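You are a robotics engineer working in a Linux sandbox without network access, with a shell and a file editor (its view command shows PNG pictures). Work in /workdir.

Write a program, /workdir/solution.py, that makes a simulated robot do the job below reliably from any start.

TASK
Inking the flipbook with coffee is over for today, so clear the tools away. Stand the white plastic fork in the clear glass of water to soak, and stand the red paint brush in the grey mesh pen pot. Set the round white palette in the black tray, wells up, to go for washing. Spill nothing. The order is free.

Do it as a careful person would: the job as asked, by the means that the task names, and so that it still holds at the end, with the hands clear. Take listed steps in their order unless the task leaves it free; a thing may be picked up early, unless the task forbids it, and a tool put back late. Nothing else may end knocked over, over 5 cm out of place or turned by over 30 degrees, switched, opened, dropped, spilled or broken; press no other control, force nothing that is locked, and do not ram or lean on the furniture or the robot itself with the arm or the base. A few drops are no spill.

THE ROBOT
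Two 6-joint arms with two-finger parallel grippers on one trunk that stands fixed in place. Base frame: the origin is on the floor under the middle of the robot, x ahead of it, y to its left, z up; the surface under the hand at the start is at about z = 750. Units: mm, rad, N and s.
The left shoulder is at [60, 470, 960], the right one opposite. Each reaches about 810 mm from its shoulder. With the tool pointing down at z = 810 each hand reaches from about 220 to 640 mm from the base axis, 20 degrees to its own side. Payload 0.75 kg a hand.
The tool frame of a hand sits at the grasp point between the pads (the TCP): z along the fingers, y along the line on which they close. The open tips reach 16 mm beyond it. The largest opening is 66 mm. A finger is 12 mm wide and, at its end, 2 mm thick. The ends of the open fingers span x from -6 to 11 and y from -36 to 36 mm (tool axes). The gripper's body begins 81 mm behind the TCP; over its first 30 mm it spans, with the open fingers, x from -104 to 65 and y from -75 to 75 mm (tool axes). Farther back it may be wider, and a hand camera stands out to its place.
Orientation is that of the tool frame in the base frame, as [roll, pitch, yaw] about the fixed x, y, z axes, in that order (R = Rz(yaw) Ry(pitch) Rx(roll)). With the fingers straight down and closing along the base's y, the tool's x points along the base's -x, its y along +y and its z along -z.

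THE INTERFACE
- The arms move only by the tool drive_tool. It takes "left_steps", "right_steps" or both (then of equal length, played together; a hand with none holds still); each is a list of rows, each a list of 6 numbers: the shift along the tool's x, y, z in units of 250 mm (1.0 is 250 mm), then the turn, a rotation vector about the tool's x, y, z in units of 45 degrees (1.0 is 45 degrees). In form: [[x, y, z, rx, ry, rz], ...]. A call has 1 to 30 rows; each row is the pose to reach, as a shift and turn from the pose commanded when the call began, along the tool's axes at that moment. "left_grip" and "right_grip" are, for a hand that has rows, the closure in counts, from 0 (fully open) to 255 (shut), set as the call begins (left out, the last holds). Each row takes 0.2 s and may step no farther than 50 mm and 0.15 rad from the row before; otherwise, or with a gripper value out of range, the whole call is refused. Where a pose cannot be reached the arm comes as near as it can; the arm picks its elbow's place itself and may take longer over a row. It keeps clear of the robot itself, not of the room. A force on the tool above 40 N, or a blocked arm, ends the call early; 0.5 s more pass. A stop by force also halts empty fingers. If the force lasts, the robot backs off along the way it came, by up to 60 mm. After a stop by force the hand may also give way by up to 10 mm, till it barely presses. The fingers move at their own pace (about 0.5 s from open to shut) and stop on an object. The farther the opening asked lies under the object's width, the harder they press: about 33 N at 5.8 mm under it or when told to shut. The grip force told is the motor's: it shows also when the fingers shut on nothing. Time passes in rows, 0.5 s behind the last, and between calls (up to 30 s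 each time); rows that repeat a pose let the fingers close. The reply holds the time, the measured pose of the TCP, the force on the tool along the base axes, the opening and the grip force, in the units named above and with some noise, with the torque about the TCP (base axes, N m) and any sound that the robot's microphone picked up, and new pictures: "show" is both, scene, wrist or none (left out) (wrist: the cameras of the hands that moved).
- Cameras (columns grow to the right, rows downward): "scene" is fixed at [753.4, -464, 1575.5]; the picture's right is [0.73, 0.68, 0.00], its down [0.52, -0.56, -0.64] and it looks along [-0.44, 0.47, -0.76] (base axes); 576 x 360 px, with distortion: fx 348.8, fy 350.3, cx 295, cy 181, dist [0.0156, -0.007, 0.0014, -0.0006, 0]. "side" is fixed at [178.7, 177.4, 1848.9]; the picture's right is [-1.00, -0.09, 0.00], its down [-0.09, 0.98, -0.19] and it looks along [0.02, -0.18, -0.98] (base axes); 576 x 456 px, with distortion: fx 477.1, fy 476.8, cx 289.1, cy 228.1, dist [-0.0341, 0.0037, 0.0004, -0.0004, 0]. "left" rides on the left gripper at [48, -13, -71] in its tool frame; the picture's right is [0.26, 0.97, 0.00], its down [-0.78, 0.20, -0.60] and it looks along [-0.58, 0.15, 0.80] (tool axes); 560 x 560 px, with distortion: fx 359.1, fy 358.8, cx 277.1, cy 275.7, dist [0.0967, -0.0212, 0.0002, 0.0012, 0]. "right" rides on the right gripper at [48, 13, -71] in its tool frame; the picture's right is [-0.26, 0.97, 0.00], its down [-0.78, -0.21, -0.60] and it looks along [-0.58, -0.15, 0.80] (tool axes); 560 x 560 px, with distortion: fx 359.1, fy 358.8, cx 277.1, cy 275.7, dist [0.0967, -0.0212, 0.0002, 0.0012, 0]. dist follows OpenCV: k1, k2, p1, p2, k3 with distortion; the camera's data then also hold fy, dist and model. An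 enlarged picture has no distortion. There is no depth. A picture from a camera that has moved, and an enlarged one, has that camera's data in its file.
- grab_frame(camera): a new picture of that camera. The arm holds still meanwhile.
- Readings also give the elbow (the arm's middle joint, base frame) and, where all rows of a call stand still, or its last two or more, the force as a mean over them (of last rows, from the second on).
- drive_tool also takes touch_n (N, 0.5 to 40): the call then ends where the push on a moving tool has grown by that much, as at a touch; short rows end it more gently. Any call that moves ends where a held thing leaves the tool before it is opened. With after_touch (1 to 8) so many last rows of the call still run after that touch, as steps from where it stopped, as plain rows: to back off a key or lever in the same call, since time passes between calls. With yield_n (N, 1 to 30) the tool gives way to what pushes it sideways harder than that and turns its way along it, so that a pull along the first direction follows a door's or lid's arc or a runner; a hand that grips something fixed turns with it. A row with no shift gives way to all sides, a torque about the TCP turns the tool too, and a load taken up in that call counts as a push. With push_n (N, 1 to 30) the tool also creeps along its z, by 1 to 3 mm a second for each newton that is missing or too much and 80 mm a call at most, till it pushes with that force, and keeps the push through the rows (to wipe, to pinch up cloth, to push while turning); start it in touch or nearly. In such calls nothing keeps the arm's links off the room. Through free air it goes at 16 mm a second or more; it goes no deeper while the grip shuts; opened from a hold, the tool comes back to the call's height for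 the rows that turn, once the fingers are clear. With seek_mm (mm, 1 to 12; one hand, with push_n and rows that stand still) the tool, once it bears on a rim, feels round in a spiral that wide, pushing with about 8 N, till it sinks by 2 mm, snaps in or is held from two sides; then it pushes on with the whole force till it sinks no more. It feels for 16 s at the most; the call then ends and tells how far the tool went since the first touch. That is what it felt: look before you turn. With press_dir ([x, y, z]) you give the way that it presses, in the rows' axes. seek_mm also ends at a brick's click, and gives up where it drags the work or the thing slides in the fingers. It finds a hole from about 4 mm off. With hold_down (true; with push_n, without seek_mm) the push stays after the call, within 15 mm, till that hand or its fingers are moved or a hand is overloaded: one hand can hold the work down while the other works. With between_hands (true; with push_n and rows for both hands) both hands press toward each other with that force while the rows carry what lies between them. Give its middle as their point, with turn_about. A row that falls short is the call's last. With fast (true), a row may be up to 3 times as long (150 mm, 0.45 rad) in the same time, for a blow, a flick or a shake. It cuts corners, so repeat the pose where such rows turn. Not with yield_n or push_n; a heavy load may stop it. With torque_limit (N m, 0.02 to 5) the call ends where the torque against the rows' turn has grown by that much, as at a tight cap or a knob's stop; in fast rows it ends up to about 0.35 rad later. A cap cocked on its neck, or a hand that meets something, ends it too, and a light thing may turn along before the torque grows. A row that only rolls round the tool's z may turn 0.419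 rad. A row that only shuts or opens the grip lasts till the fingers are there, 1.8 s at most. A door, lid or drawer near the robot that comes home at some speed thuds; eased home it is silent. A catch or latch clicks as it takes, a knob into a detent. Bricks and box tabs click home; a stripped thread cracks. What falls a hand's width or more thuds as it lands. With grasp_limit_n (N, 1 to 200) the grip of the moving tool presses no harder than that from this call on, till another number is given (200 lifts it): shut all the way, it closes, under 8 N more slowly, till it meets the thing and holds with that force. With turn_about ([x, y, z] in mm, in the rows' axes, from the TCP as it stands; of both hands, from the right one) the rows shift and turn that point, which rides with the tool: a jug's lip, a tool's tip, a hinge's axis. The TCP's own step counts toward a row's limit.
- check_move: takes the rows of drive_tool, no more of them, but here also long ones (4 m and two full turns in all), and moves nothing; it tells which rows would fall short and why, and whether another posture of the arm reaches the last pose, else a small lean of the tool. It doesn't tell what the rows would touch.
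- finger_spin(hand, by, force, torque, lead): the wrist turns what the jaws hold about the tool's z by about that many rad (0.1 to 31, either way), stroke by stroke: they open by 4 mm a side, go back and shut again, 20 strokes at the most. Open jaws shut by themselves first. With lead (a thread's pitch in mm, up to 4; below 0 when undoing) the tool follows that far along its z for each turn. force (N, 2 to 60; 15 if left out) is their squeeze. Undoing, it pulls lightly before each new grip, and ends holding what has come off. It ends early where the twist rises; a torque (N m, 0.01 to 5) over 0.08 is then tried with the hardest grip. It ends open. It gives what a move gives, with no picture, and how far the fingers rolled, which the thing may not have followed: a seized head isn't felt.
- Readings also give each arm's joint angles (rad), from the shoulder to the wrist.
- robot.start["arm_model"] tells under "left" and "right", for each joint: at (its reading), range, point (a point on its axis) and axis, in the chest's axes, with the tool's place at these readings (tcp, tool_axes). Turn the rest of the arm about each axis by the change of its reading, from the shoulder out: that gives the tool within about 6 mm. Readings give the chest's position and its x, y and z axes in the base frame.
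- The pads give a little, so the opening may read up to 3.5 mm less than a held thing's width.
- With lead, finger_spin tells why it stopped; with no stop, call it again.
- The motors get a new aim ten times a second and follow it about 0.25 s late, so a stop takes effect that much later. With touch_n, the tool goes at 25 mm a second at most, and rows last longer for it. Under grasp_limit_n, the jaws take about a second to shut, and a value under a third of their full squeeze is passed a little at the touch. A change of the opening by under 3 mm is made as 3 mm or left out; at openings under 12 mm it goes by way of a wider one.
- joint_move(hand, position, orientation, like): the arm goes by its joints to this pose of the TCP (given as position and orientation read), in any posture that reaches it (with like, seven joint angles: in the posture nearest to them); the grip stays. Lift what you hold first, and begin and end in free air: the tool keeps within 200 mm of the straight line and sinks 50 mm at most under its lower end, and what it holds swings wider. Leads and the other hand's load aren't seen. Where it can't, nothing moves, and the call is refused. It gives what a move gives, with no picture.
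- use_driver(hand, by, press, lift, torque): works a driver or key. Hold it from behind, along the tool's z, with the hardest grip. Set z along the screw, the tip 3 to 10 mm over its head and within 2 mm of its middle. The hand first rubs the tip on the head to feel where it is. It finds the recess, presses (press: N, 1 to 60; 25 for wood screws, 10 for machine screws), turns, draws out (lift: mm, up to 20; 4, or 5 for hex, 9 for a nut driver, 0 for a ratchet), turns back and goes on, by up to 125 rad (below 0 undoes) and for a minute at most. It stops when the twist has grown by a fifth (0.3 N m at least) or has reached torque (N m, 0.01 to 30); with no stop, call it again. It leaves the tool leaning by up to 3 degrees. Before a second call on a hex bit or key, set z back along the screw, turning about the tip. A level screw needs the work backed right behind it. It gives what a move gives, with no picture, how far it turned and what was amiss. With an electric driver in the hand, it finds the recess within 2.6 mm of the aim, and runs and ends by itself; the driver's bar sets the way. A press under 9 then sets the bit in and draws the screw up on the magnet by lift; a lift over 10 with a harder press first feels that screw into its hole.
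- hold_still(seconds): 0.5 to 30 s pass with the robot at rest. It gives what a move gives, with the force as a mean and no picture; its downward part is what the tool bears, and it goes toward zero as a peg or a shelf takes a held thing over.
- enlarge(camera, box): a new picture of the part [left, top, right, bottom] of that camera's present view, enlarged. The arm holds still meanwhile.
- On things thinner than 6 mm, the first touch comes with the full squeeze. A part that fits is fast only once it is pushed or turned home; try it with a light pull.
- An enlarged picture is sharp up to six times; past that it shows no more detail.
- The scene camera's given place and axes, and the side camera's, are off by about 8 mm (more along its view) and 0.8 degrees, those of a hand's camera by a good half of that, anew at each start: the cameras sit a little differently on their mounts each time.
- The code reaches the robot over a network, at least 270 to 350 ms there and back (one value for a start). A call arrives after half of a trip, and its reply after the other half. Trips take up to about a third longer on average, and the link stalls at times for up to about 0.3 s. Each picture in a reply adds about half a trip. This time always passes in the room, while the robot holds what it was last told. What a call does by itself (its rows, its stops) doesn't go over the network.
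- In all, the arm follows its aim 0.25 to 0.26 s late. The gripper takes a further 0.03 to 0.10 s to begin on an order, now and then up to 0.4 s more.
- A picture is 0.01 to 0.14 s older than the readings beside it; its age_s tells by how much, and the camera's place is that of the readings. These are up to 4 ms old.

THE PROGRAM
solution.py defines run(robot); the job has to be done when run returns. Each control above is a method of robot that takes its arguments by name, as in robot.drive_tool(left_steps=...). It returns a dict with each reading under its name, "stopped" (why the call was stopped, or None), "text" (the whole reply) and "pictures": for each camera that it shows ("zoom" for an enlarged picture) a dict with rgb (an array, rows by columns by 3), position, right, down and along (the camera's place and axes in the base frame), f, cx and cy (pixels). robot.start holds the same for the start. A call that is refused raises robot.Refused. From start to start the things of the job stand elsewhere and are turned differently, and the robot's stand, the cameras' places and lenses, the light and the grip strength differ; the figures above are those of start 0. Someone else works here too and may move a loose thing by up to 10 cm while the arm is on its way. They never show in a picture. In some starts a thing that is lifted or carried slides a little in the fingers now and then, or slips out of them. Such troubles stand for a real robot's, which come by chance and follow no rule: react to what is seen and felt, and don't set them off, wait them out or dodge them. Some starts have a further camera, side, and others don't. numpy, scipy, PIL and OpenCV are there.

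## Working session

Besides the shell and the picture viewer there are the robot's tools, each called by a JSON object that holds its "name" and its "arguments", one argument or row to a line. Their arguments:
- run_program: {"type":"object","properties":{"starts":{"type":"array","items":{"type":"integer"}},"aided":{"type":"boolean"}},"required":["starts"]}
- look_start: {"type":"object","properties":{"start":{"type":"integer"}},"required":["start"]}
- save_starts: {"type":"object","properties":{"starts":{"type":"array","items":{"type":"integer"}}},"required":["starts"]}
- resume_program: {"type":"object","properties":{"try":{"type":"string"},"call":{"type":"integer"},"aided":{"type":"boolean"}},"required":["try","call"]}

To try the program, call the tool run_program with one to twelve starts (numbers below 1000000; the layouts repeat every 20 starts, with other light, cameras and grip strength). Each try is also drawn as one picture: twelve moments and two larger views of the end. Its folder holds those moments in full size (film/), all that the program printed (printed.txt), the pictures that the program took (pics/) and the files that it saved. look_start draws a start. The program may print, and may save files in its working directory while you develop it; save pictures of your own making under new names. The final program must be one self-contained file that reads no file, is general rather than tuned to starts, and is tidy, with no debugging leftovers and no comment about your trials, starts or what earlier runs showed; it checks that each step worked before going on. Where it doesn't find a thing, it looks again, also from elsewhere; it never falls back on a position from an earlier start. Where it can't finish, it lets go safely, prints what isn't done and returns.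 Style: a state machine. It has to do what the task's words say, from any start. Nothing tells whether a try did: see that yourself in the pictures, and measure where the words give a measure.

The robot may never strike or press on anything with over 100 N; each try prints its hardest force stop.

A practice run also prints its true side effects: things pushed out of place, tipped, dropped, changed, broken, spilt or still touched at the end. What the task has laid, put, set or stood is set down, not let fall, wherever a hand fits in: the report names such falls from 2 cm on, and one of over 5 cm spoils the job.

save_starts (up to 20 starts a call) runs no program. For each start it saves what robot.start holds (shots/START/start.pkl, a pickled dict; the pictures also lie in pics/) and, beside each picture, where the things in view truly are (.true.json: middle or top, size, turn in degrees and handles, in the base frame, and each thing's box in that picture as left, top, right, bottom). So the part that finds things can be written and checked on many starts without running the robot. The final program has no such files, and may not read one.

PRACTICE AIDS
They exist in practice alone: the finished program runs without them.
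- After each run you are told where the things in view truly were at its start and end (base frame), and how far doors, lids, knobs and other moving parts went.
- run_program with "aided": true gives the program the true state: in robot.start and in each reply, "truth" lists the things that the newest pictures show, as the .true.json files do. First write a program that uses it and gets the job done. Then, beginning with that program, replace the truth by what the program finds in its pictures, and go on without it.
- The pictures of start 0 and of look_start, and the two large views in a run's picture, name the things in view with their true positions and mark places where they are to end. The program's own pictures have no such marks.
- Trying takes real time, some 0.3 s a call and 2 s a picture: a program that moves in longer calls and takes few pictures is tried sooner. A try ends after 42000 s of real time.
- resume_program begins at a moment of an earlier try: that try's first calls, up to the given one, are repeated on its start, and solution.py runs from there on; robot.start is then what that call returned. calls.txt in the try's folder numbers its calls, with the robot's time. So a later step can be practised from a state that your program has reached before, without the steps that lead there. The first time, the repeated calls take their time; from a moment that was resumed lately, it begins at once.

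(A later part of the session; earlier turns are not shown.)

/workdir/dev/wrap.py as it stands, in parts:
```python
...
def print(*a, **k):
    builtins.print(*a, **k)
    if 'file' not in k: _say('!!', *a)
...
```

```bash
cd /workdir && sed -n '/^def viewpoint/,/^def /p' src/30_plan.py; cat dev/build.sh dev/lg.sh; cat dev/rp1.py | head -60
```

```text
def viewpoint(desk, arm, target, sight, distance, near, avoid=()):
    """The cost of the best pose with the target on a line of sight (origin and way in the tool frame), and that pose.

    Poses like those to avoid cost more.
    """
    axes = hand_axes(*combinations(COMPASS[::2], np.radians(np.arange(-60, 41, 12)), np.radians([-30, -15, 0, 15, 30])))
    axes = axes[(axes @ sight[1])[:, 2] < -0.55]
    rays = axes @ sight[1]
    places = target - distance * rays - axes @ sight[0]
    cost = cost_of(desk, arm, places, axes, arm.outline, (), 25.0, near) + 12 * (1 + rays[:, 2])
    for place, frame in avoid:
        cost += 3 * np.exp(-np.linalg.norm(places - place, axis=1) / 90)
        cost += 4 * np.exp(-np.linalg.norm(axes - frame, axis=(1, 2)) / 1.3)
    cost[places[:, 2] > 1100.0] = np.inf
    return cost.min(), (places[cost.argmin()], axes[cost.argmin()])
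#!/bin/bash
cd /workdir
cat src/*.py > solution.py
if [ "$1" = dev ]; then cat dev/wrap.py >> solution.py; fi
python -m py_compile solution.py && rm -rf __pycache__ && wc -l solution.py
#!/bin/bash
# usage: lg.sh RUN [pattern]
for d in /workdir/runs/$1*; do echo "== $(basename $d)"; grep -E "${2:-swing|errors|unmoved|pin |touch|shut w|inhand (carry|stand|set|lay|rel)|TRUTH|GRASP|END|!!|STOP}" $d/log.txt | grep -v "is in the" | sed -e 's/ #[0-9]* */ /' -e 's/true-model//' -e 's/array//g' -e 's/  */ /g' -e 's/relay None//' -e 's/age 0//' -e 's/; the commanded pose is now the measured one//' | cut -c1-${3:-130}; done
from lib import *
import pl1
from pl1 import *
def restore(run, s, k=-1):
    ev=pickle.load(open(f'runs/{run}_start{s}/events.pkl','rb'))
    d,arms=world(s%20)
    c=[e for e in ev if e['kind']=='calib'][-1]
    sights=[(arms[SIDES.index(x[0])],x[1],View(*x[2]),x[3]) for x in c['sights']]
    err,mid,mis=fit_errors(sights,c['places']['palette'][:2])
    for a,own in zip(arms,err): a.kin=corrected(a.model,sights[0][2],own)[0]
    ups=[e for e in ev if e['kind']=='update']
    e=ups[k]; d.places,d.yaws,d.standing=dict(e['places']),dict(e['yaws']),dict(e['standing'])
    return d,arms,ups
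if __name__=='__main__':
    d,arms,ups=restore('027',210,-2)
    print(d.places,d.standing)
    for label in ('as is','no standing'):
        if label!='as is': d.standing={}
        print(label)
        ways=picks(d,arms,'palette')
        spots,onward=onward_costs(d,arms,'palette',d.places['palette'])
        print(' spots',len(spots),'best onward',onward.min(),(onward<20).sum(), spots[onward[:,0]<20][:,:2].tolist())
        for p,q in ways[:12]:
            print('  %.1f %s pitch %.0f twist %.0f drop %.1f aside %.1f'%(p.cost,p.arm.side,np.degrees(p.hold.pitch),np.degrees(p.twist),p.hold.drop(d,p.arm,q)[0],set_aside(d,p.arm,p.hold,spots,onward,q)[0]))
```

```bash
cd /workdir && dev/build.sh dev && ls runs | sed 's/_start.*//' | uniq -c | tr '\n' ' '; for d in runs/02[1-7]_*; do n=$(grep -c "APPROACH" $d/log.txt 2>/dev/null); g=$(grep -c "GRASP" $d/log.txt 2>/dev/null); echo -n "$(basename $d):$n/$g "; done
```

```text
1970 solution.py
      1 003       1 004       1 005       1 006       1 007       1 008       1 009      10 010       1 011       1 012       4 013       4 014       4 015       4 016       3 017       4 018       4 019       6 020      10 021      10 022       6 023      12 024       6 025       4 026      12 027       6 028       4 029       5 030      12 031      12 032 021_start42:4/3 021_start43:3/3 021_start47:4/4 021_start48:4/3 021_start51:3/3 021_start52:4/3 021_start54:6/5 021_start56:4/3 021_start57:3/3 021_start59:5/3 022_start60:6/5 022_start64:5/4 022_start65:5/4 022_start69:4/4 022_start70:7/6 022_start72:4/4 022_start73:7/7 022_start74:9/8 022_start75:3/3 022_start78:5/4 023_start65:4/4 023_start73:5/4 023_start74:5/4 023_start85:4/4 023_start92:6/5 023_start94:4/3 024_start200:5/5 024_start201:3/3 024_start202:3/3 024_start203:4/3 024_start204:8/7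 024_start206:4/4 024_start207:4/4 024_start208:3/3 024_start209:3/3 024_start210:5/5 024_start211:3/3 024_start215:5/3 025_start19:3/3 025_start24:4/4 025_start33:8/7 025_start38:6/5 025_start5:14/3 025_start8:3/3 026_start14:5/4 026_start33:6/6 026_start5:5/4 026_start8:4/3 027_start204:5/4 027_start205:3/3 027_start210:3/3 027_start212:4/4 027_start213:6/5 027_start214:5/5 027_start216:3/3 027_start217:4/4 027_start218:5/4 027_start219:3/3 027_start223:3/3 027_start226:4/4 
```

{"name": "run_program", "arguments": {
  "starts": [114],
  "aided": true
}}

```text
start 114: the program ran to its end; ended at 963 s after 312 calls; force stops 0; side effects: fork was dropped, not set down; picture: runs/033_start114/film.png
truly, at the start (base frame, mm): stained plastic fork middle [381.0, -45.0, 756.0], turned -85.0 degrees; rinsing glass middle [270.0, -62.0, 796.0], turned 13.0 degrees; paint palette middle [573.0, -37.0, 757.0], turned -97.0 degrees; card tray top [370.0, 210.0, 754.0], turned -90.0 degrees; paint brush middle [479.0, -240.0, 753.0], turned -97.0 degrees; pen pot middle [298.0, -202.0, 799.0], turned -73.0 degrees; card tray middle [370.0, 210.0, 782.0], turned -90.0 degrees; small coffee jug middle [560.0, -260.0, 790.0], turned -65.0 degrees; paper napkin middle [470.0, -400.0, 750.0], its own corners [[393.0, -350.0, 750.0], [420.0, -477.0, 750.0], [547.0, -450.0, 751.0], [520.0, -323.0, 751.0]], 100% lying open
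truly, at the end (base frame, mm): stained plastic fork middle [195.0, -79.0, 757.0], turned 112.0 degrees; rinsing glass middle [270.0, -62.0, 796.0], turned 13.0 degrees; paint palette middle [423.0, 214.0, 761.0], turned -65.0 degrees; card tray top [370.0, 210.0, 754.0], turned -90.0 degrees; paint brush middle [312.0, -214.0, 830.0], turned 145.0 degrees; pen pot middle [298.0, -202.0, 799.0], turned -73.0 degrees; pencil middle [350.0, 562.0, 754.0], turned -90.0 degrees; paper napkin middle [470.0, -400.0, 750.0], its own corners [[393.0, -350.0, 750.0], [420.0, -477.0, 750.0], [547.0, -450.0, 751.0], [520.0, -323.0, 751.0]], 100% lying open; half-inked card middle [520.0, 450.0, 759.0], its own corners [[472.0, 526.0, 759.0], [472.0, 374.0, 759.0], [568.0, 374.0, 759.0], [568.0, 526.0, 759.0]], 100% lying open; light pad middle [525.0, 470.0, 754.0], turned -90.0 degrees; card tray middle [370.0, 210.0, 783.0], turned -90.0 degrees; wrapped pack of cards middle [560.0, -540.0, 762.0], turned -10.0 degrees
truly, parts that move: light pad power key slides from 0 (shut) to 2 (open) mm: -0 at the start, -0 to -0 on the way, -0 at the end; desk fan vanes turns from 0 (shut) to 180 (open) degrees: 0 at the start, 0 to 0 on the way, 0 at the end; dial turns from 0 (shut) to 355 (open) degrees: 0 at the start, 0 to 0 on the way, 0 at the end; desk fan speed dial turns from 0 (shut) to 120 (open) degrees: 0 at the start, 0 to 0 on the way, 0 at the end
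In 'grasp': the right arm stopped: stopped in row 8 (right hand): the held thing left the tool; the commanded pose is now the measured one.
In 'gauge': the right arm stopped: stopped in row 12 (right hand): the held thing left the tool; the commanded pose is now the measured one.
Not done: the fork has not been put in the glass.
The brush is in the pot.
The palette is in the tray.
```

```bash
cd /workdir; sed -e 's/ #[0-9]* */ /' -e 's/  */ /g' runs/033_start114/log.txt | cut -c1-170 | sed -n '15,140p' | grep -v "touch dz\|inhand"
```

```text
 230.6 SEARCH tray
 230.6 SURVEY 
 243.7 see sc+si unsure tra cpu 2.8
 258.5 see le unsure tra cpu 2.7
 258.5 SEARCH tray
 273.6 see le unsure tra cpu 1.9
 273.6 SEARCH tray
 295.6 see ri pal(3,-2)* tra(2,0)* for(1,-1/-1)* unsure cpu 2.3
 295.6 APPROACH fork right cost 1.5 pitch 12 twist 0 relay None L130.0
 313.5 see ri gla(-2,1)* for(1,-1/0)* unsure cpu 3.3
 323.3 pin True [-0.9 -0.1] for(0,-1/-1)
 328.8 pin True [-0.2 -0. ] for(-0,-1/-1)
 328.8 GRASP fork right cost 1.5 pitch 12 twist 0 relay None L130.0
 345.7 shut w 11.7
 348.9 STOP stopped in row 8 (right hand): the held thing left the tool; the commanded pose is now the measured one None [385.8, -96.5, 798.6] [2.7 2. 0.4] w 0.0
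 348.9 !! In 'grasp': the right arm stopped: stopped in row 8 (right hand): the held thing left the tool; the commanded pose is now the measured one.
 348.9 RECOVER 
 352.9 SEARCH fork
 359.0 see ri gla(-1,1)* for(0,-1/0)* unsure cpu 4.7
 359.0 APPROACH fork right cost 1.3 pitch 12 twist 0 relay None L122.0
 370.0 see ri gla(-2,1)* for(0,-1/0)* unsure cpu 4.6
 381.2 pin True [-1.1 -0.1] for(-1,-1/0)
 387.4 pin True [0. 0.] for(-1,-1/0)
 387.4 GRASP fork right cost 1.3 pitch 12 twist 0 relay None L122.0
 402.4 shut w 11.1
 404.9 GAUGE 
 420.3 STOP stopped in row 12 (right hand): the held thing left the tool; the commanded pose is now the measured one None [280.5, -78.0, 1025.5] [-2.2 -0.2 0. ] w 0.0
 420.3 !! In 'gauge': the right arm stopped: stopped in row 12 (right hand): the held thing left the tool; the commanded pose is now the measured one.
 420.3 RECOVER 
 422.2 SEARCH fork
 427.9 see ri gla(-1,0)* for(2,-1/-2) unsure for cpu 26.6
 427.9 SEARCH fork
 427.9 SURVEY 
 463.3 see sc+si unsure for cpu 5.4
 484.5 see ri gla(2,-1)* unsure for cpu 15.2
 504.1 see ri gla(0,-1)* for(3,-3/-2)* unsure cpu 4.0
 504.1 standing fork None ([195.0, -79.0, 757.0], 126)
 504.1 APPROACH palette right cost 4.0 pitch -28 twist 250 relay 446,-22 L
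 523.9 see ri pal(1,0)* jug(-8,13)* bru(-1,-4/0)* unsure cpu 4.2
 533.1 pin True [ 0. -1.] pal(1,-1)
 538.5 pin True [-1. 0.] pal(0,-1)
 538.5 GRASP palette right cost 4.0 pitch -28 twist 250 relay 446,-22 L
 549.0 TRUTH palette [578.0, -34.0, 757.0] @548 -> [573.0, -38.0, 757.0] yaw -97.0 tilt 0
 550.8 shut w 40.6
 553.1 LAY_ASIDE w 40.6
 562.6 SET_DOWN w 40.5
 577.7 SEARCH palette
 582.2 see ri jug(-9,14)* bru(-3,-4/-0)* pal(1,-2)* unsure cpu 6.7
 582.2 APPROACH palette left cost 0.9 pitch -12 twist 80 relay None L
 610.8 see le pal(0,-1)* unsure cpu 7.6
 623.4 pin True [1. 1.] pal(1,0)
 627.6 pin True [0. 1.] pal(1,1)
 627.6 GRASP palette left cost 0.9 pitch -12 twist 80 relay None L
 641.8 TRUTH palette [444.0, -22.0, 757.0] @640 -> [444.0, -16.0, 758.0] yaw -55.0 tilt 1
 641.8 shut w 40.6
 644.1 CARRY_PALETTE w 40.3
 656.5 unmoved tray True tra(2,0) [('scene', array([ 2., -2.])), ('side', array([-1., -1.]))]
 656.5 SET_DOWN w 39.4
 678.9 CHECK 
 682.6 see le pal(-2,0)* unsure cpu 4.5
 682.6 APPROACH brush right cost 4.1 pitch 36 twist 0 relay 438,-246 L115.0
 706.1 see ri pot(-4,0)* jug(-26,58)* bru(-1,-1/1)* unsure cpu 18.1
 733.5 pin True [ 2.1 -0.3] bru(1,-1/0)
 737.8 pin True [-0.2 0. ] bru(1,-1/0)
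 737.8 GRASP brush right cost 4.1 pitch 36 twist 0 relay 438,-246 L115.0
 753.3 shut w 4.6
 755.8 LAY_ASIDE w 4.6
 764.1 SET_DOWN w 4.6
 782.2 SEARCH brush
 790.1 see ri pot(-2,1)* jug(-26,61)* gla(-4,2)* bru(-1,0/1)* unsure cpu 17.4
 790.1 APPROACH brush right cost 1.5 pitch 20 twist 0 relay None L124.0
 822.1 see ri jug(-8,11)* bru(-1,0/0)* unsure cpu 6.5
 835.1 pin True [0.6 0.1] bru(-0,0/-0)
 839.3 pin True [-1.5 -0.3] bru(-2,-0/0)
 839.3 GRASP brush right cost 1.5 pitch 20 twist 0 relay None L124.0
 853.2 shut w 5.8
 855.7 GAUGE 
 874.9 swing brush 1 true 2 slant 20 at [ 319.4 -282.1 1024.8] w 5.6 cpu 0.1
 874.9 CARRY_STICK w 5.6
 880.9 unmoved pot True pot(-2,1) [('scene', array([-2., -1.]))]
 880.9 STAND w 5.6
 886.1 unmoved pot True pot(-2,1) [('scene', array([-1., 0.]))]
 902.8 CHECK 
 908.6 see ri pot(-2,0)* gla(-1,2)* for(1,3/-2)* unsure cpu 3.5
 908.6 standing brush [ 313.2 -218.6 839.4] ([312.0, -214.0, 830.0], 71)
 908.6 SEARCH glass
 917.5 see ri gla(0,-1)* for(2,0/-2)* unsure cpu 3.6
 917.5 SEARCH glass
 923.9 see ri gla(-1,0)* for(2,0/-2)* unsure cpu 3.4
 923.9 REVIEW 
 948.6 see le pal(1,0)* unsure gla,for cpu 4.1
 948.6 FINISH 
 963.1 !! Not done: the fork has not been put in the glass.
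 963.1 !! The brush is in the pot.
 963.1 !! The palette is in the tray.
 963.1 END pics 77 cpu 228
```

```bash
cd /workdir && sed -e 's/ #[0-9]* */ /' -e 's/  */ /g' runs/025_start5/log.txt | cut -c1-150 | grep -A7 -m3 "APPROACH" | tail -30
```

```text
 244.6 APPROACH palette left cost 1.1 pitch 22 twist 280 relay False L
 267.7 see le pal(-2,0)* for(-3,3/-1)* unsure cpu 2.4
 278.8 pin True [0. 1.] pal(-2,1)
 282.3 TRUTH palette [624.0, 172.0, 757.0] @280 -> [628.0, 112.0, 757.0] yaw 83.0 tilt 0
 283.5 pin False [0. 0.] pal(-6,61)
 283.5 !! In 'approach': the palette is not under the hand.
 283.5 RECOVER 
 287.9 SEARCH palette
--
 294.3 APPROACH palette left cost 1.5 pitch 30 twist 0 relay False L
 313.1 see le pal(-1,1)* unsure for cpu 3.5
 313.1 SEARCH fork
 322.1 see le pal(-1,2)* tra(-3,1)* for(-2,3/0)* unsure cpu 1.4
 322.1 APPROACH palette left cost 1.5 pitch 30 twist 0 relay False L
 329.6 see le pal(-2,1)* unsure for cpu 3.8
 329.6 SEARCH fork
 338.9 see le pal(0,3)* tra(-3,1)* for(-1,1/0)* unsure cpu 1.4
 338.9 APPROACH palette left cost 1.5 pitch 30 twist 0 relay False L
 346.1 see le pal(-1,0)* unsure for cpu 3.7
 346.1 SEARCH fork
 355.4 see le pal(-1,2)* tra(-4,1)* for(-2,3/0)* unsure cpu 1.5
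```

View /workdir/runs/033_start114/film.png

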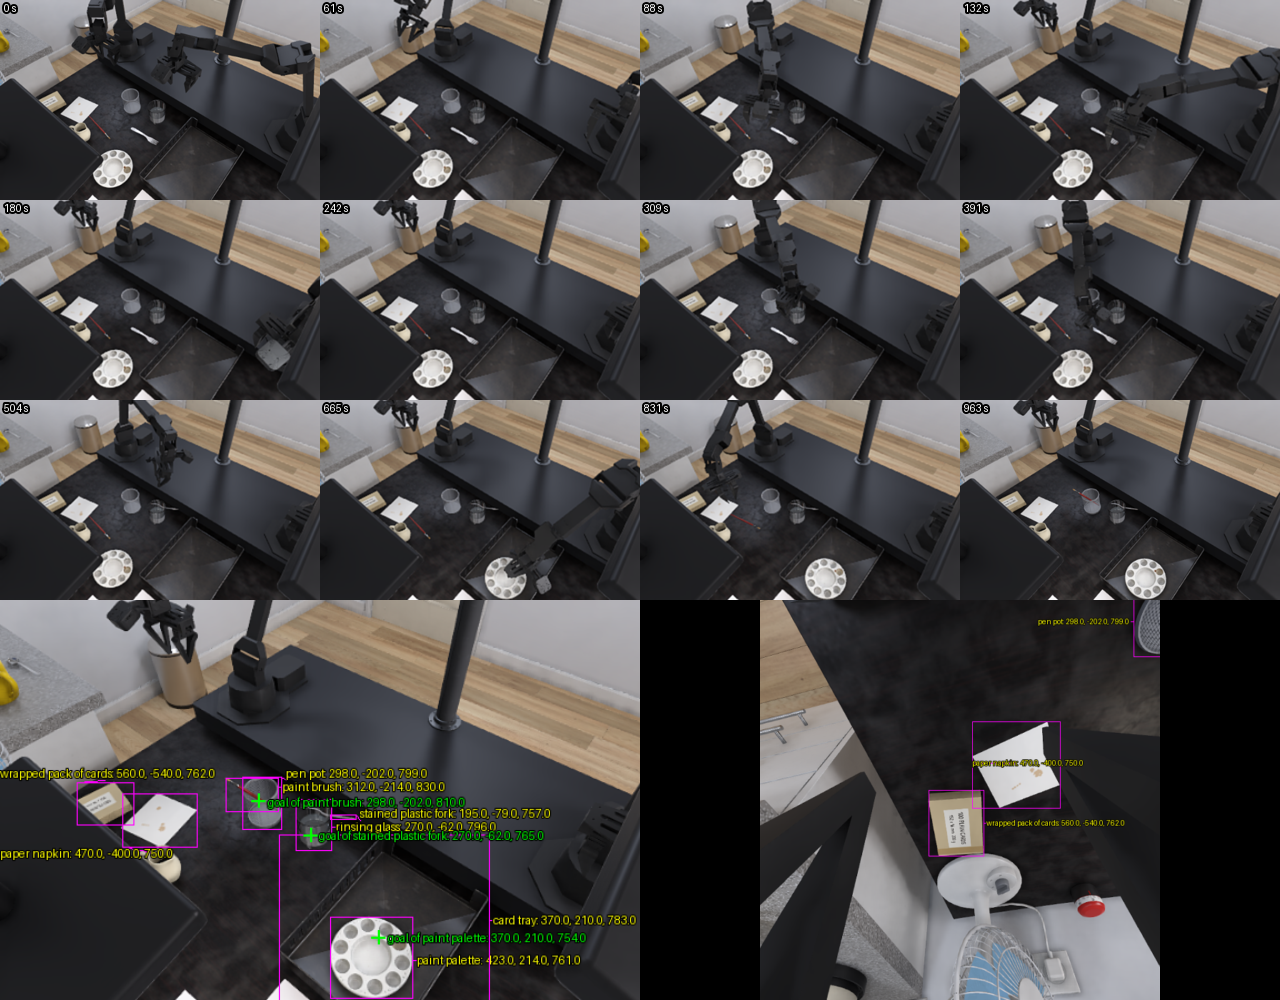

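```bash
cd /workdir && dev/build.sh >/dev/null
python - <<'E'
import re,glob,numpy as np,collections
E=collections.defaultdict(list)
for f in sorted(glob.glob('runs/02[2-9]_*/log.txt')+glob.glob('runs/03*/log.txt')):
    for l in open(f):
        if ' see ' in l:
            for n,x,y,s in re.findall(r'(\w{3})\((-?\d+),(-?\d+)[^)]*\)(\*?)',l):
                if s: E[n].append((np.hypot(int(x),int(y)),f.split('/')[1],l.split()[0]))
for n,v in E.items():
    d=np.array([a[0] for a in v]); print(n,len(d),'p50 %.0f p95 %.0f'%tuple(np.percentile(d,[50,95])),'>25:',[(round(a[0]),a[1],a[2]) for a in v if a[0]>25][:14])
E
sed -n '/^def fork_shape/,/^def fit_mount/p' src/20_vision.py; sed -n '/^def slope/,/^class Shape/p' src/20_vision.py; cat dev/lib.py
```

```text
pal 425 p50 3 p95 9 >25: []
jug 217 p50 15 p95 19 >25: [(53, '024_start210', '271.1'), (64, '033_start114', '706.1'), (66, '033_start114', '790.1')]
for 265 p50 3 p95 8 >25: []
bru 177 p50 4 p95 8 >25: [(25, '024_start210', '573.8'), (37, '024_start210', '855.9')]
pot 244 p50 4 p95 8 >25: []
gla 307 p50 4 p95 7 >25: []
tra 99 p50 3 p95 7 >25: []
def fork_shape(roll=0.0, slant=0.0):
    """The fork, rolled about its length and with its tines raised by a slant."""
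    along, half, arch = np.array([
        (-76, 0, 2), (-75, 3, 2), (-72, 5.5, 2), (-66, 6.5, 3), (-40, 5.6, 6), (-15, 4.5, 9), (5, 3.6, 9),
        (16, 3.8, 7), (24, 8, 5), (32, 10.8, 3), (45, 11, 2), (58, 10, 4), (70, 9, 8)]).T
    along = np.r_[along[::-1], along[1:]]
    section = np.r_[-half[::-1], half[1:]] + 1j * (np.r_[arch[::-1], arch[1:]] - 5.5)
    section = section * np.exp(1j * roll) + 1j * slant * along
    corners = (along + 1j * section.real)[::1 if np.cos(roll) > 0 else -1]
    heights = (section.imag - section.imag.min())[::1 if np.cos(roll) > 0 else -1]
    levels, whole = (heights[1:] + heights[:-1]) // 10, np.abs(np.diff(corners)).sum()
    return Shape(*(Layer(edges, 5 * level + 3, *(chain(abs(b - a) / whole, a, b) for a, b in zip(
        corners[:-1][levels == level], corners[1:][levels == level]))) for level in set(levels)), least=0.72, yaws=90)


SHAPES = {
    "palette": Shape(Layer(edges, 10, ring(0.75, 79.3, 96)), Layer(lines, 10, ring(0.25, 39)), least=0.52),
    "pot": Shape(Layer(lines, 96, ring(0.2, 39.5)), Layer(edges, 96, ring(-0.25, 37), ring(0.25, 41.5)),
                 Layer(edges, 10, ring(0.3, 42)), least=0.52),
    "jug": Shape(Layer(creams, 20, ring(0.2, 26)), Layer(edges, 20, ring(0.25, 30)),
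                 Layer(creams, 60, ring(0.15, 20), flanks(0.15, 30, 56), ring(-0.3, 72)),
                 Layer(creams, 79, ring(0.1, 21)), Layer(lines, 79, ring(0.15, 22)), least=0.5, yaws=24),
    "glass": Shape(Layer(lines, 91, ring(0.6, 39.5, 80)), Layer(edges, 47, ring(0.25, 34.3)),
                   Layer(lines, 6, ring(0.15, 35)), least=0.4),
    "tray": Shape(Layer(bands, 65, flanks(0.55, -166 + 126j, 171 + 126j, 171), flanks(0.1, -171 + 100j, -171 + 124j),
                        flanks(-0.03, -215 + 126j, -180 + 126j), flanks(-0.03, 180 + 126j, 215 + 126j),
                        flanks(-0.04, 171 + 135j, 171 + 170j)),
                  Layer(bands, 5, flanks(0.1, -169, -169 + 95j), flanks(0.25, -150 - 109j, 150 + 109j)),
                  least=0.55, yaws=120, cell=5),
    "fork": fork_shape(),
    "brush": Shape(Layer(reds, 3, flanks(0.6, -38, 80), flanks(-0.6, -50 + 8j, 74 + 8j), flanks(-0.1, 95, 108),
                         flanks(0.2, -50.5, -38.5, step=1.5), flanks(-0.3, -64.5, -51.5, step=1.5)),
                   Layer(lines, 3, flanks(0.2, -88 + 2j, -52 + 2.5j)), least=0.55, yaws=120),
}
FALLEN_FORK = AnyShape(fork_shape(), fork_shape(np.pi, 0.07), fork_shape(2.2), fork_shape(-2.2), least=0.62)


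def fit_mount(view, opening):
def slope(layer, blur):
    layer = cv2.GaussianBlur(layer, (0, 0), blur)
    return cv2.Sobel(layer, -1, 1, 0, scale=0.125) + 1j * cv2.Sobel(layer, -1, 0, 1, scale=0.125)


def smooth(field, blur):
    return cv2.GaussianBlur(field.real, (0, 0), blur) + 1j * cv2.GaussianBlur(field.imag, (0, 0), blur)


def edges(rgb):
    """The way in which it gets lighter, nearly of length one at any clear edge."""
    field = slope(np.log(rgb.mean(-1) + 12), 1.2)
    return field / (np.abs(field) + 0.025)


def lines(rgb):
    """The doubled direction across thin lines and edges of either sign."""
    field = slope(np.log(rgb.mean(-1) + 12), 0.6)
    return smooth(field ** 2 / (np.abs(field) ** 2 + 0.02 ** 2), 1.0)


def bands(rgb):
    """Lines, spread by a few millimetres."""
    field = smooth(lines(rgb), 2.5)
    return field / np.hypot(np.abs(field), 0.25)


def reds(rgb):
    return np.clip(4.0 * (rgb[..., 0] - rgb[..., 1]) / (rgb.sum(-1) + 40) - 0.15, 0, 1)


def whites(rgb):
    return np.log(rgb.min(-1) + 12)


def creams(rgb):
    warmth = (rgb[..., 0] - rgb[..., 2]) / (rgb.sum(-1) + 40)
    return np.clip((0.034 - np.abs(warmth - 0.047)) / 0.015, 0, 1) * np.clip((rgb[..., 1] - 50) / 40, 0, 1)


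# How many times a cue's value turns round when the picture turns once.
TURNS = {edges: 1, lines: 2, bands: 2, reds: 0, creams: 0}


def ring(weight, radius, count=48):
    """Probes on a circle, facing inward."""
    way = np.exp(2j * np.pi * np.arange(count) / count)
    return weight, radius * way, -way


def chain(weight, *corners, step=4.0):
    """Probes along a chain of corners, facing to its right."""
    spots, ways = [], []
    for a, b in zip(corners, corners[1:]):
        count = int(abs(b - a) / step) + 1
        spots += [a + (b - a) * (k + 0.5) / count for k in range(count)]
        ways += [-1j * (b - a) / abs(b - a)] * count
    return weight, np.array(spots), np.array(ways)


def flanks(weight, *corners, step=4.0):
    """Probes along a chain of corners and along its mirror image in the x axis, facing inward."""
    _, spots, ways = chain(weight, *corners, step=step)
    return weight, np.r_[spots, spots.conj()], np.r_[ways, ways.conj()]


class Layer:
    """Probes in one level plane: what a cue should read at spots (x + iy) around a thing's middle."""

    def __init__(self, cue, height, *parts):
        self.cue, self.height = cue, TABLE + height
        self.spots = np.concatenate([spots for _, spots, _ in parts])
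        self.wants = np.concatenate([weight * ways ** TURNS[cue] / len(ways) for weight, _, ways in parts])

    def turned(self, yaw):
        spin = np.exp(1j * np.asarray(yaw))[..., None]
        return self.spots * spin, self.wants * spin ** TURNS[self.cue]


# A shape's match at a place, and the share of the shape that is in view there.
Sight = namedtuple("Sight", "match share x y yaw")


class Shape:
import sys,pickle,glob,json,time
import numpy as np
G={}
def load(*names):
    src=''.join(open(f).read() for f in sorted(glob.glob('/workdir/src/*.py')) if not names or any(n in f for n in names))
    exec(compile(src,'solution','exec'),G); return G
NAMES={'fork':'stained plastic fork','glass':'rinsing glass','palette':'paint palette','tray':'card tray','brush':'paint brush','pot':'pen pot','jug':'small coffee jug'}
def truth(s):
    th={}
    for k in (s%20,s%20+20):
        for f in glob.glob(f'/workdir/shots/{k}/pics/*.true.json'):
            for t in json.load(open(f))['things']:
                if 'centre' in t: th[t['name']]=t
    return {k:th.get(n) for k,n in NAMES.items()}
```

```bash
cd /workdir && cat src/30_plan.py
```

```text
# ---------------------------------------------------------------- the desk and the plans

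# Half the length; where to grip, from the lower end; the widths that a good grip reads; how far to open.
Stick = namedtuple("Stick", "half grips widths opening")
STICKS = {"fork": Stick(76.0, (122.0, 112.0, 130.0), (EMPTY, 16.0), 34.0),
          "brush": Stick(92.5, (124.0, 130.0, 118.0), (4.0, 9.0), 30.0)}
HOMES = {"fork": "glass", "brush": "pot", "palette": "tray"}
# Radius and height of the round things.
POSTS = {"pot": (42.0, 99.0), "glass": (41.0, 93.0), "jug": (33.0, 81.0), "palette": (80.0, 14.0)}
AREA = np.array([[200.0, -470.0], [740.0, 500.0]])
SPOTS = grid(*AREA, 20.0)
CUP_FLOOR = 8.0
TRAY_FLOOR = 4.0
TRAY_INSIDE = np.array([165.0, 120.0])
COMPASS = np.radians(np.arange(0.0, 360.0, 10.0))
SLACK = 0.15  # how much of the joints' spare room may be used up as a last resort


class Desk:
    """Where the things are. A stick's yaw points to the end that goes down into its cup."""

    def __init__(self):
        self.places, self.yaws, self.standing = {}, {}, {}
        self.paper = np.zeros((0, 3))
        self.kept_free = self.perch = None
        self.explored = False

    def without(self, names):
        other = copy(self)
        other.places = {name: place for name, place in self.places.items() if name not in names}
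        other.explored = True
        return other

    def solids(self):
        """Everything as upright blocks around a line on the table: (name, one end, other end, radius, top)."""
        yield "platform", (-223, -900), (-223, 900), 400.0, TABLE + 84
        yield "wall", (1190, -900), (1190, 900), 400.0, 3000.0
        if not self.explored and len(self.places) < len(SHAPES):
            yield "whatever is not found yet", (450, -900), (450, 900), 400.0, TABLE + 100
        for name, place in self.places.items():
            along, across = heading(self.yaws[name]), heading(self.yaws[name] + np.pi / 2)
            if name in POSTS:
                yield name, place, place + 0.1 * along, POSTS[name][0], TABLE + POSTS[name][1]
            if name == "jug":
                yield name, place, place + 46 * along, 16.0, TABLE + 72
            if name in STICKS:
                yield name, place - STICKS[name].half * along, place + STICKS[name].half * along, 7.0, TABLE + 10
            if name == "tray":
                corners = place + (np.array([[1, 1], [1, -1], [-1, -1], [-1, 1]]) * (TRAY_INSIDE + 4)) @ [along, across]
                for start, end in zip(corners, np.roll(corners, 1, axis=0)):
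                    yield name, start, end, 4.0, TABLE + 66
        if self.perch:
            yield "palette", self.perch.place, self.perch.place + 0.1, 80.0, self.perch.top
        for name, (foot, top) in self.standing.items():
            points = np.linspace(foot, top, 6)[3:] + self.places[HOMES[name]]
            for start, end in zip(points, points[1:]):
                yield name, start, end, 16.0, end[2] + 6

    def outside_tray(self, points):
        """How far points lie outside the tray's inner walls, as seen from above."""
        if "tray" not in self.places:
            return np.full(points.shape[:-1], np.inf)
        return (np.abs((points - self.places["tray"]) @ about(2, self.yaws["tray"]))[..., :2] - TRAY_INSIDE).max(-1)

    def clearance(self, points, ignore=(), most=70.0):
        """How far a set of points (or each of many sets) keeps from the solids."""
        spots, heights = (points[..., 0] + 1j * points[..., 1]).astype(np.complex64), points[..., 2].astype(np.float32)
        lowest = heights.reshape(-1, heights.shape[-1]).min(0, initial=np.inf)
        clear = np.full(heights.shape[:-1], most)
        for name, start, end, radius, top in self.solids():
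            low = lowest < top + most
            if name not in ignore and low.any():
                start, line = complex(*start[:2]), complex(*end[:2]) - complex(*start[:2])
                along = (spots[..., low] - start) * (1 / line)
                out = np.abs(along - np.clip(along.real, 0, 1)) * abs(line) - radius
                over = heights[..., low] - float(top)
                gaps = np.where(np.minimum(out, over) > 0, np.hypot(out, over), np.maximum(out, over))
                clear = np.minimum(clear, gaps.min(-1))
        return clear


def cost_of(desk, arm, places, axes, points, ignore=(), margin=0.0, near=None, slack=0.0):
    """What speaks against each pose: little room in the joints or around the points, and the way from `near`."""
    q, room = arm.solve(places, axes)
    cost, able = np.full(room.shape, np.inf), room > -slack
    if able.any():
        clear = desk.clearance(arm.body(q[able], points), ignore) - margin
        cost[able] = np.where(clear > 1, np.exp((10 - np.maximum(clear, 0)) / 8), np.inf)
    way = 0.0 if near is None else 0.15 * np.linalg.norm(q - near, axis=-1)
    return cost + np.where(room > 0, np.exp(-np.abs(room) / 0.1), 5 - 50 * room) + way


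def cheapest(cost):
    return np.unravel_index(cost.argmin(), cost.shape)


class Hold:
    """A way to have a thing between the fingers; `points` outline it in the tool frame, `fault` is the hold's cost."""

    def __init__(self, name, pitch, opening, widths, points, fault):
        self.name, self.pitch, self.points, self.fault = name, pitch, points, fault
        self.opening, self.widths = opening, widths

    def at_thing(self, desk, twist):
        return self.on_table(desk.places[self.name], desk.yaws[self.name], twist)

    def pick(self, desk, arm):
        """The cost of the best way to take the thing, and the hand's twist against the thing for it."""
        places, axes = self.at_thing(desk, self.TWISTS)
        cost = cost_of(desk, arm, places, axes, arm.hand(self.opening), [self.name], slack=SLACK) + self.TWIST_COSTS
        cost[arm.solve(places + 35 * UP, axes)[1] < -SLACK] = np.inf
        return cost.min() + self.fault, self.TWISTS[cost.argmin()]

    def costs(self, desk, arm, middles, near=None):
        """The cost of having the thing in hand on the table, for each place of its middle and each yaw."""
        places, axes = self.on_table(middles[:, None], COMPASS)
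        cost = cost_of(desk, arm, places, axes, arm.hand(self.opening, self.points), [self.name], 3.0, near, SLACK)
        return np.where(arm.solve(places + 35 * UP, axes)[1] < -SLACK, np.inf, cost)


class StickHold(Hold):
    """A stick between the pads, with a length ahead of the camera: of its lower end, or of its upper if reversed.

    It lies level when the hand's pitch is `slant`: the pitch that it was taken with, unless it has swung since.
    """

    TWISTS = np.radians([0.0, -8.0, 8.0, -15.0, 15.0])
    TWIST_COSTS = 14 * np.abs(TWISTS)
    LIFT = 0.0

    def __init__(self, name, pitch, length, reverse=0.0, swing=0.0):
        stick = STICKS[name]
        self.length, self.reverse, self.slant = length, reverse, pitch + swing
        self.way = self.pointing(self.slant)
        self.pad = np.array([4.5, 0.0, (tip_depth(pitch) - 3.5 - 4.5 * np.sin(pitch)) / np.cos(pitch)])
        self.tip = self.pad + length * self.way
        fault = (np.degrees(pitch) - 14) ** 2 / 700 + min(abs(length - stick.grips[0]) / 25, 0.6)
        widths = stick.widths if length in stick.grips and not reverse else (EMPTY, 24.0)
        points = np.linspace(self.tip, self.tip - 2 * stick.half * self.way, 13)
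        super().__init__(name, pitch, stick.opening, widths, points, fault)

    @staticmethod
    def pointing(slant):
        """The way from the pads to the end that is ahead, in the tool frame."""
        return np.stack([-np.cos(slant), np.zeros_like(slant), np.sin(slant)], -1)

    def swung(self, angle):
        return StickHold(self.name, self.pitch, self.length, self.reverse, self.slant + angle - self.pitch)

    def sweep(self):
        """Points on the stick wherever its weight may swing it to."""
        return np.vstack([self.swung(angle).points for angle in np.radians([0, 20, 40, 60])])

    def on_table(self, place, yaw, twist=0.0):
        """The hand's pose with the stick lying at this place and yaw, and the fingertips on the table."""
        axes = hand_axes(yaw + self.reverse + twist, self.pitch)
        pad = place + (STICKS[self.name].half - self.length) * heading(yaw + self.reverse)
        return (pad - axes @ self.pad) * [1, 1, 0] + (TABLE + tip_depth(self.pitch)) * UP, axes

    def in_cup(self, cup, yaw, lean):
        """The hand's pose with the stick leaning through the middle of the cup, its tip on the floor."""
        axes = hand_axes(yaw, self.slant + lean - np.pi / 2)
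        tip = cup + 46 * np.tan(lean)[:, None] * heading(yaw) + CUP_FLOOR * UP
        return tip - axes @ self.tip, axes

    @staticmethod
    def way_out(axes):
        """The move that takes the open fingers off a stick in its cup."""
        return 12 * UP - 45 * axes[..., 2]

    def at_rest(self, yaw):
        """Foot and top of the stick, from the middle of its cup's base, once it has sunk against the rim."""
        foot = 30 * heading(yaw) + CUP_FLOOR * UP
        return foot, foot + 2 * STICKS[self.name].half * unit(88 * UP - 66 * heading(yaw))

    def on_show(self, desk, arm, view, glare, avoid):
        """The best pose in which the stick hangs side-on to a view's camera and before little glare; or None.

        Places near those to avoid cost more.
        """
        *places, yaws = combinations(np.arange(280.0, 481.0, 40.0), np.arange(-280.0, 241.0, 40.0),
                                     (TABLE + 190, TABLE + 270), np.radians(np.arange(0.0, 360.0, 15.0)))
        places, axes = np.column_stack(places), hand_axes(yaws, self.slant - np.radians(72))
        cost = cost_of(desk, arm, places, axes, arm.outline, (), 15.0, arm.solve(*self.drop(desk, arm, arm.q)[1])[0])
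        ways = self.pointing(self.slant + np.radians([0.0, 20.0, 40.0]))
        points = carried(self.pad + np.vstack(np.linspace(20 * ways, self.length * ways, 5)), places, axes)
        side_on = np.abs(np.sum(unit(view.position - places) * axes[..., 1], -1))
        room = arm.off_sight(arm.solve(places, axes)[0], points, view.position)
        cost += np.exp((0.45 - side_on) / 0.12) + np.exp(-room / 12)
        cost += 6 * np.nan_to_num(view.sample(glare, points), nan=3.0).mean(1)
        cost += np.linalg.norm(places - desk.places[HOMES[self.name]], axis=1) / 500
        for place in avoid:
            cost += 4 * np.exp(-np.linalg.norm(places - place, axis=1) / 70)
        return (places[cost.argmin()], axes[cost.argmin()]) if np.isfinite(cost.min()) else None

    def drop(self, desk, arm, near=None, loose=False):
        """The cost of the best way to stand the stick in its cup, and the hand's pose for it.

        Steep is best, above all for a loose stick: it then goes in even if it has swung to hang straight down.
        """
        cup = HOMES[self.name]
        yaws, leans = combinations(COMPASS, np.radians([12, 18] if loose else [18, 25]))
        places, axes = self.in_cup(desk.places[cup], yaws, leans)
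        cost = cost_of(desk, arm, places, axes, arm.hand(self.opening), [self.name], 3.0, near) + 4 * (leans - leans[0])
        for shift in (60 * UP, 125 * UP, self.way_out(axes)):
            cost += cost_of(desk, arm, places + shift, axes, arm.hand(self.opening), [self.name]) / 3
        tops = desk.places[cup] + np.array([self.at_rest(yaw)[1] for yaw in yaws])
        for other in {"glass", "pot"} & set(desk.places) - {cup}:
            cost += np.exp((60 - np.linalg.norm((tops - desk.places[other])[:, :2], axis=1)) / 35)
        if desk.kept_free:
            cost += np.exp((120 - np.linalg.norm((tops - desk.kept_free)[:, :2], axis=1)) / 35)
        cost += np.exp(-np.maximum(desk.outside_tray(tops), -20) / 35) / 2
        return cost.min(), (places[cost.argmin()], axes[cost.argmin()])


class PaletteHold(Hold):
    """The palette's ring of wells between the fingers, with its middle to one side of the tool."""

    RING = 59.0
    TWISTS = COMPASS
    TWIST_COSTS = 0.0
    LIFT = 3.0

    def __init__(self, pitch, side, cant=0.0):
        self.frame = about(0, cant) @ hand_axes(0.0, pitch)
        self.middle = np.array([12 * np.sin(pitch) - 5 * np.cos(pitch), self.RING * side + 10 * np.sin(cant),
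                                -tip_depth(pitch) - 33 * abs(np.sin(cant))])
        flat = np.vstack([80 * heading(COMPASS), 40 * heading(COMPASS[::3])]) + self.middle + 3 * UP
        fault = (np.degrees(pitch) / 40) ** 2 + 12 * abs(cant) + 5 * (np.degrees(pitch) > 40)
        super().__init__("palette", pitch, WIDE_OPEN, (35.0, 47.0), flat @ self.frame, fault)

    def on_table(self, place, yaw, twist=0.0):
        """The hand's pose with the palette's middle at this place, and the fingertips on the table."""
        spin = about(2, yaw + twist)
        return place - spin @ self.middle, spin @ self.frame

    def at_perch(self, perch, twist, height):
        """The hand's pose with the fingertips so high over the underside of a perched palette."""
        place, axes = self.on_table(height * UP, 0.0, twist)
        return perch.place + place @ perch.tilt.T, perch.tilt @ axes

    def off_perch(self, perch, twist):
        """The hand's pose with the palette level, just over its perch."""
        return self.on_table(np.append(perch.place[:2], max(perch.place[2], TABLE + 66) + 26), 0.0, twist)

    def drop(self, desk, arm, near=None):
        """The cost of the best way to set the palette in the tray, and the hand's pose for it."""
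        offsets = np.array([(along, across, 0.0) for along in (-50, -25, 0, 25, 50) for across in (-14, 0, 14)])
        middles = desk.places["tray"] + offsets @ about(2, desk.yaws["tray"]).T
        cost = self.costs(desk, arm, middles, near)
        places, axes = self.on_table(middles[:, None], COMPASS)
        cost[arm.solve(places + 110 * UP, axes)[1] < -0.12] = np.inf
        spot, yaw = cheapest(cost)
        return cost.min(), (places[spot, yaw] + TRAY_FLOOR * UP, axes[yaw])


# `relay` is the spot where the thing is first laid aside, if any.
Plan = namedtuple("Plan", "cost arm hold twist relay", defaults=[None] * 4)
NO_PLAN = Plan(25.0)


def holds(name, relay=False):
    """The holds from which a thing can be put in its place; for a relay, all by which it can be lifted."""
    if name == "palette":
        return [PaletteHold(pitch, side, cant) for cant in np.radians([0, -6, 6])
                for pitch in np.radians([22, -20, 30, 37, 12, 0, -12, -28, 44]) for side in (-1, 1)]
    if relay:
        return [StickHold(name, pitch, length, reverse) for pitch in np.radians([-36, -24, -12, 0, 12, 24, 36])
                for length in (115.0, 90.0, 65.0, 45.0) for reverse in (0.0, np.pi)]
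    return [StickHold(name, pitch, length) for pitch in np.radians([-20, -12, -4, 4, 12, 20, 28, 36])
            for length in STICKS[name].grips]


def picks(desk, arms, name, relay=False):
    """All ways to take a thing, the cheapest first, each with its joint angles."""
    ways = []
    for arm in arms:
        for hold in holds(name, relay):
            cost, twist = hold.pick(desk, arm)
            if np.isfinite(cost):
                ways.append((Plan(cost, arm, hold, twist), arm.solve(*hold.at_thing(desk, twist))[0]))
    return sorted(ways, key=lambda way: way[0].cost)


def onward_costs(desk, arms, name, origin):
    """Free spots on the table, and the cost of bringing a thing there from an origin and on to its place."""
    spots = grid((270.0, -330.0), (640.0, 220.0), 22.0 if name == "palette" else 28.0)
    need = 85.0 if name == "palette" else 45.0
    spots = spots[(desk.clearance(spots[:, None], [name], need) >= need) & (desk.outside_tray(spots) > 0)]
    onward = np.full((len(spots), len(COMPASS)), NO_PLAN.cost)
    usual = holds(name)[:16] if name == "palette" else [StickHold(name, np.radians(16), STICKS[name].grips[0])]
    for arm in arms:
        for hold in usual:
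            drop = hold.drop(desk, arm)[0] + hold.fault
            if drop < 6.0:
                onward = np.minimum(onward, hold.costs(desk, arm, spots) + drop)
    if name == "palette":
        onward = onward.min(1, keepdims=True)
    on_paper = np.linalg.norm(spots[:, None] - desk.paper, axis=-1).min(1, initial=np.inf) < 105.0
    return spots, onward + (np.linalg.norm(spots - origin, axis=1) / 300 + 4.0 * on_paper)[:, None]


def set_aside(desk, arm, hold, spots, onward, near):
    """The cost of the best way to lay a held thing on the table again, and the hand's pose for it."""
    cost = hold.costs(desk, arm, spots, near) + onward
    if not cost.size:
        return np.inf, None
    spot, yaw = cheapest(cost)
    return cost.min(), hold.on_table(spots[spot], COMPASS[yaw])


def plan_job(desk, arms, name):
    """The best plan for a thing: straight to its place, or else by way of a spot where it is easier to take."""
    best = NO_PLAN
    for plan, q in picks(desk, arms, name):
        if plan.cost < best.cost:
            best = min(best, plan._replace(cost=plan.cost + plan.hold.drop(desk, plan.arm, q)[0]), key=lambda p: p.cost)
    if best.cost > 5.0:
        spots, onward = onward_costs(desk, arms, name, desk.places[name])
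        for plan, q in picks(desk, arms, name, relay=True)[:8]:
            cost, pose = set_aside(desk, plan.arm, plan.hold, spots, onward, q)
            if plan.cost + 1.5 + cost < best.cost:
                spot = tuple(carried(plan.hold.points, *pose).mean(0))
                best = plan._replace(cost=plan.cost + 1.5 + cost, relay=spot)
    return best


def next_plan(desk, arms, names):
    """Which of these things to take on next, and the plan for it.

    Standing sticks narrow the room, so the palette goes first unless a lying one is in its way; the spot where it is
    to be laid aside is then kept free.
    """
    desk.kept_free = None
    if "palette" in names:
        plan = plan_job(desk, arms, "palette")
        ideal = plan_job(desk.without(STICKS), arms, "palette") if plan.cost > 3.0 and len(names) > 1 else plan
        if plan.cost < ideal.cost + 0.5:
            return "palette", plan
        desk.kept_free = ideal.relay
    return min(((name, plan_job(desk, arms, name)) for name in names if name in STICKS), key=lambda job: job[1].cost)


def plan_rescue(desk, arms):
    """The best plan to take the palette off its perch."""
    best = NO_PLAN
    for arm in arms:
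        for hold in holds("palette")[:16]:
            hand, poses = arm.hand(hold.opening), [hold.at_perch(desk.perch, COMPASS, height) for height in (3.0, 45.0)]
            cost = sum(cost_of(desk, arm, *pose, hand, ["palette"], slack=SLACK)
                       for pose in poses + [hold.off_perch(desk.perch, COMPASS)]) / 2
            cost += np.exp((TABLE + 8 - carried(hand, *poses[0])[..., 2].min(1)) / 3)
            cost += hold.fault + min(hold.drop(desk, arm)[0], 3.0)
            best = min(best, Plan(cost.min(), arm, hold, COMPASS[cost.argmin()]), key=lambda plan: plan.cost)
    return best


def route(desk, arm, place, axes, level=False):
    """Three paths of joint angles to a pose: up, across and down, no higher than needed.

    With `level`, the hand turns only about the vertical.
    """
    def upright(start, axes, height):
        places = np.linspace(start, np.append(start[:2], max(start[2], height)), 6)
        return arm.solve(np.vstack([start, arm.within_reach(places[1:], axes)]), axes)[0]

    for height in np.arange(min(arm.place[2], place[2]), 1100.0, 20.0).tolist() + [1100.0]:
        up, down = upright(arm.place, arm.axes, height), upright(place, axes, height)[::-1]
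        across = np.linspace(up[-1], down[0], 40)
        if level:
            places, frames = arm.kin.pose(across)
            spins = frames @ axes.T
            frames = about(2, np.arctan2(spins[:, 1, 0] - spins[:, 0, 1], spins[:, 0, 0] + spins[:, 1, 1])) @ axes
            places[:, 2] = np.linspace(places[0, 2], places[-1, 2], len(places))
            across = arm.solve(arm.within_reach(places, frames), frames)[0]
        body = arm.body(across, arm.outline)
        if min(desk.clearance(body).min(), body[..., 2].min() - TABLE) > 24.0:
            break
    return up, across, down


def viewpoint(desk, arm, target, sight, distance, near, avoid=()):
    """The cost of the best pose with the target on a line of sight (origin and way in the tool frame), and that pose.

    Poses like those to avoid cost more.
    """
    axes = hand_axes(*combinations(COMPASS[::2], np.radians(np.arange(-60, 41, 12)), np.radians([-30, -15, 0, 15, 30])))
    axes = axes[(axes @ sight[1])[:, 2] < -0.55]
    rays = axes @ sight[1]
    places = target - distance * rays - axes @ sight[0]
    cost = cost_of(desk, arm, places, axes, arm.outline, (), 25.0, near) + 12 * (1 + rays[:, 2])
    for place, frame in avoid:
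        cost += 3 * np.exp(-np.linalg.norm(places - place, axis=1) / 90)
        cost += 4 * np.exp(-np.linalg.norm(axes - frame, axis=(1, 2)) / 1.3)
    cost[places[:, 2] > 1100.0] = np.inf
    return cost.min(), (places[cost.argmin()], axes[cost.argmin()])
```

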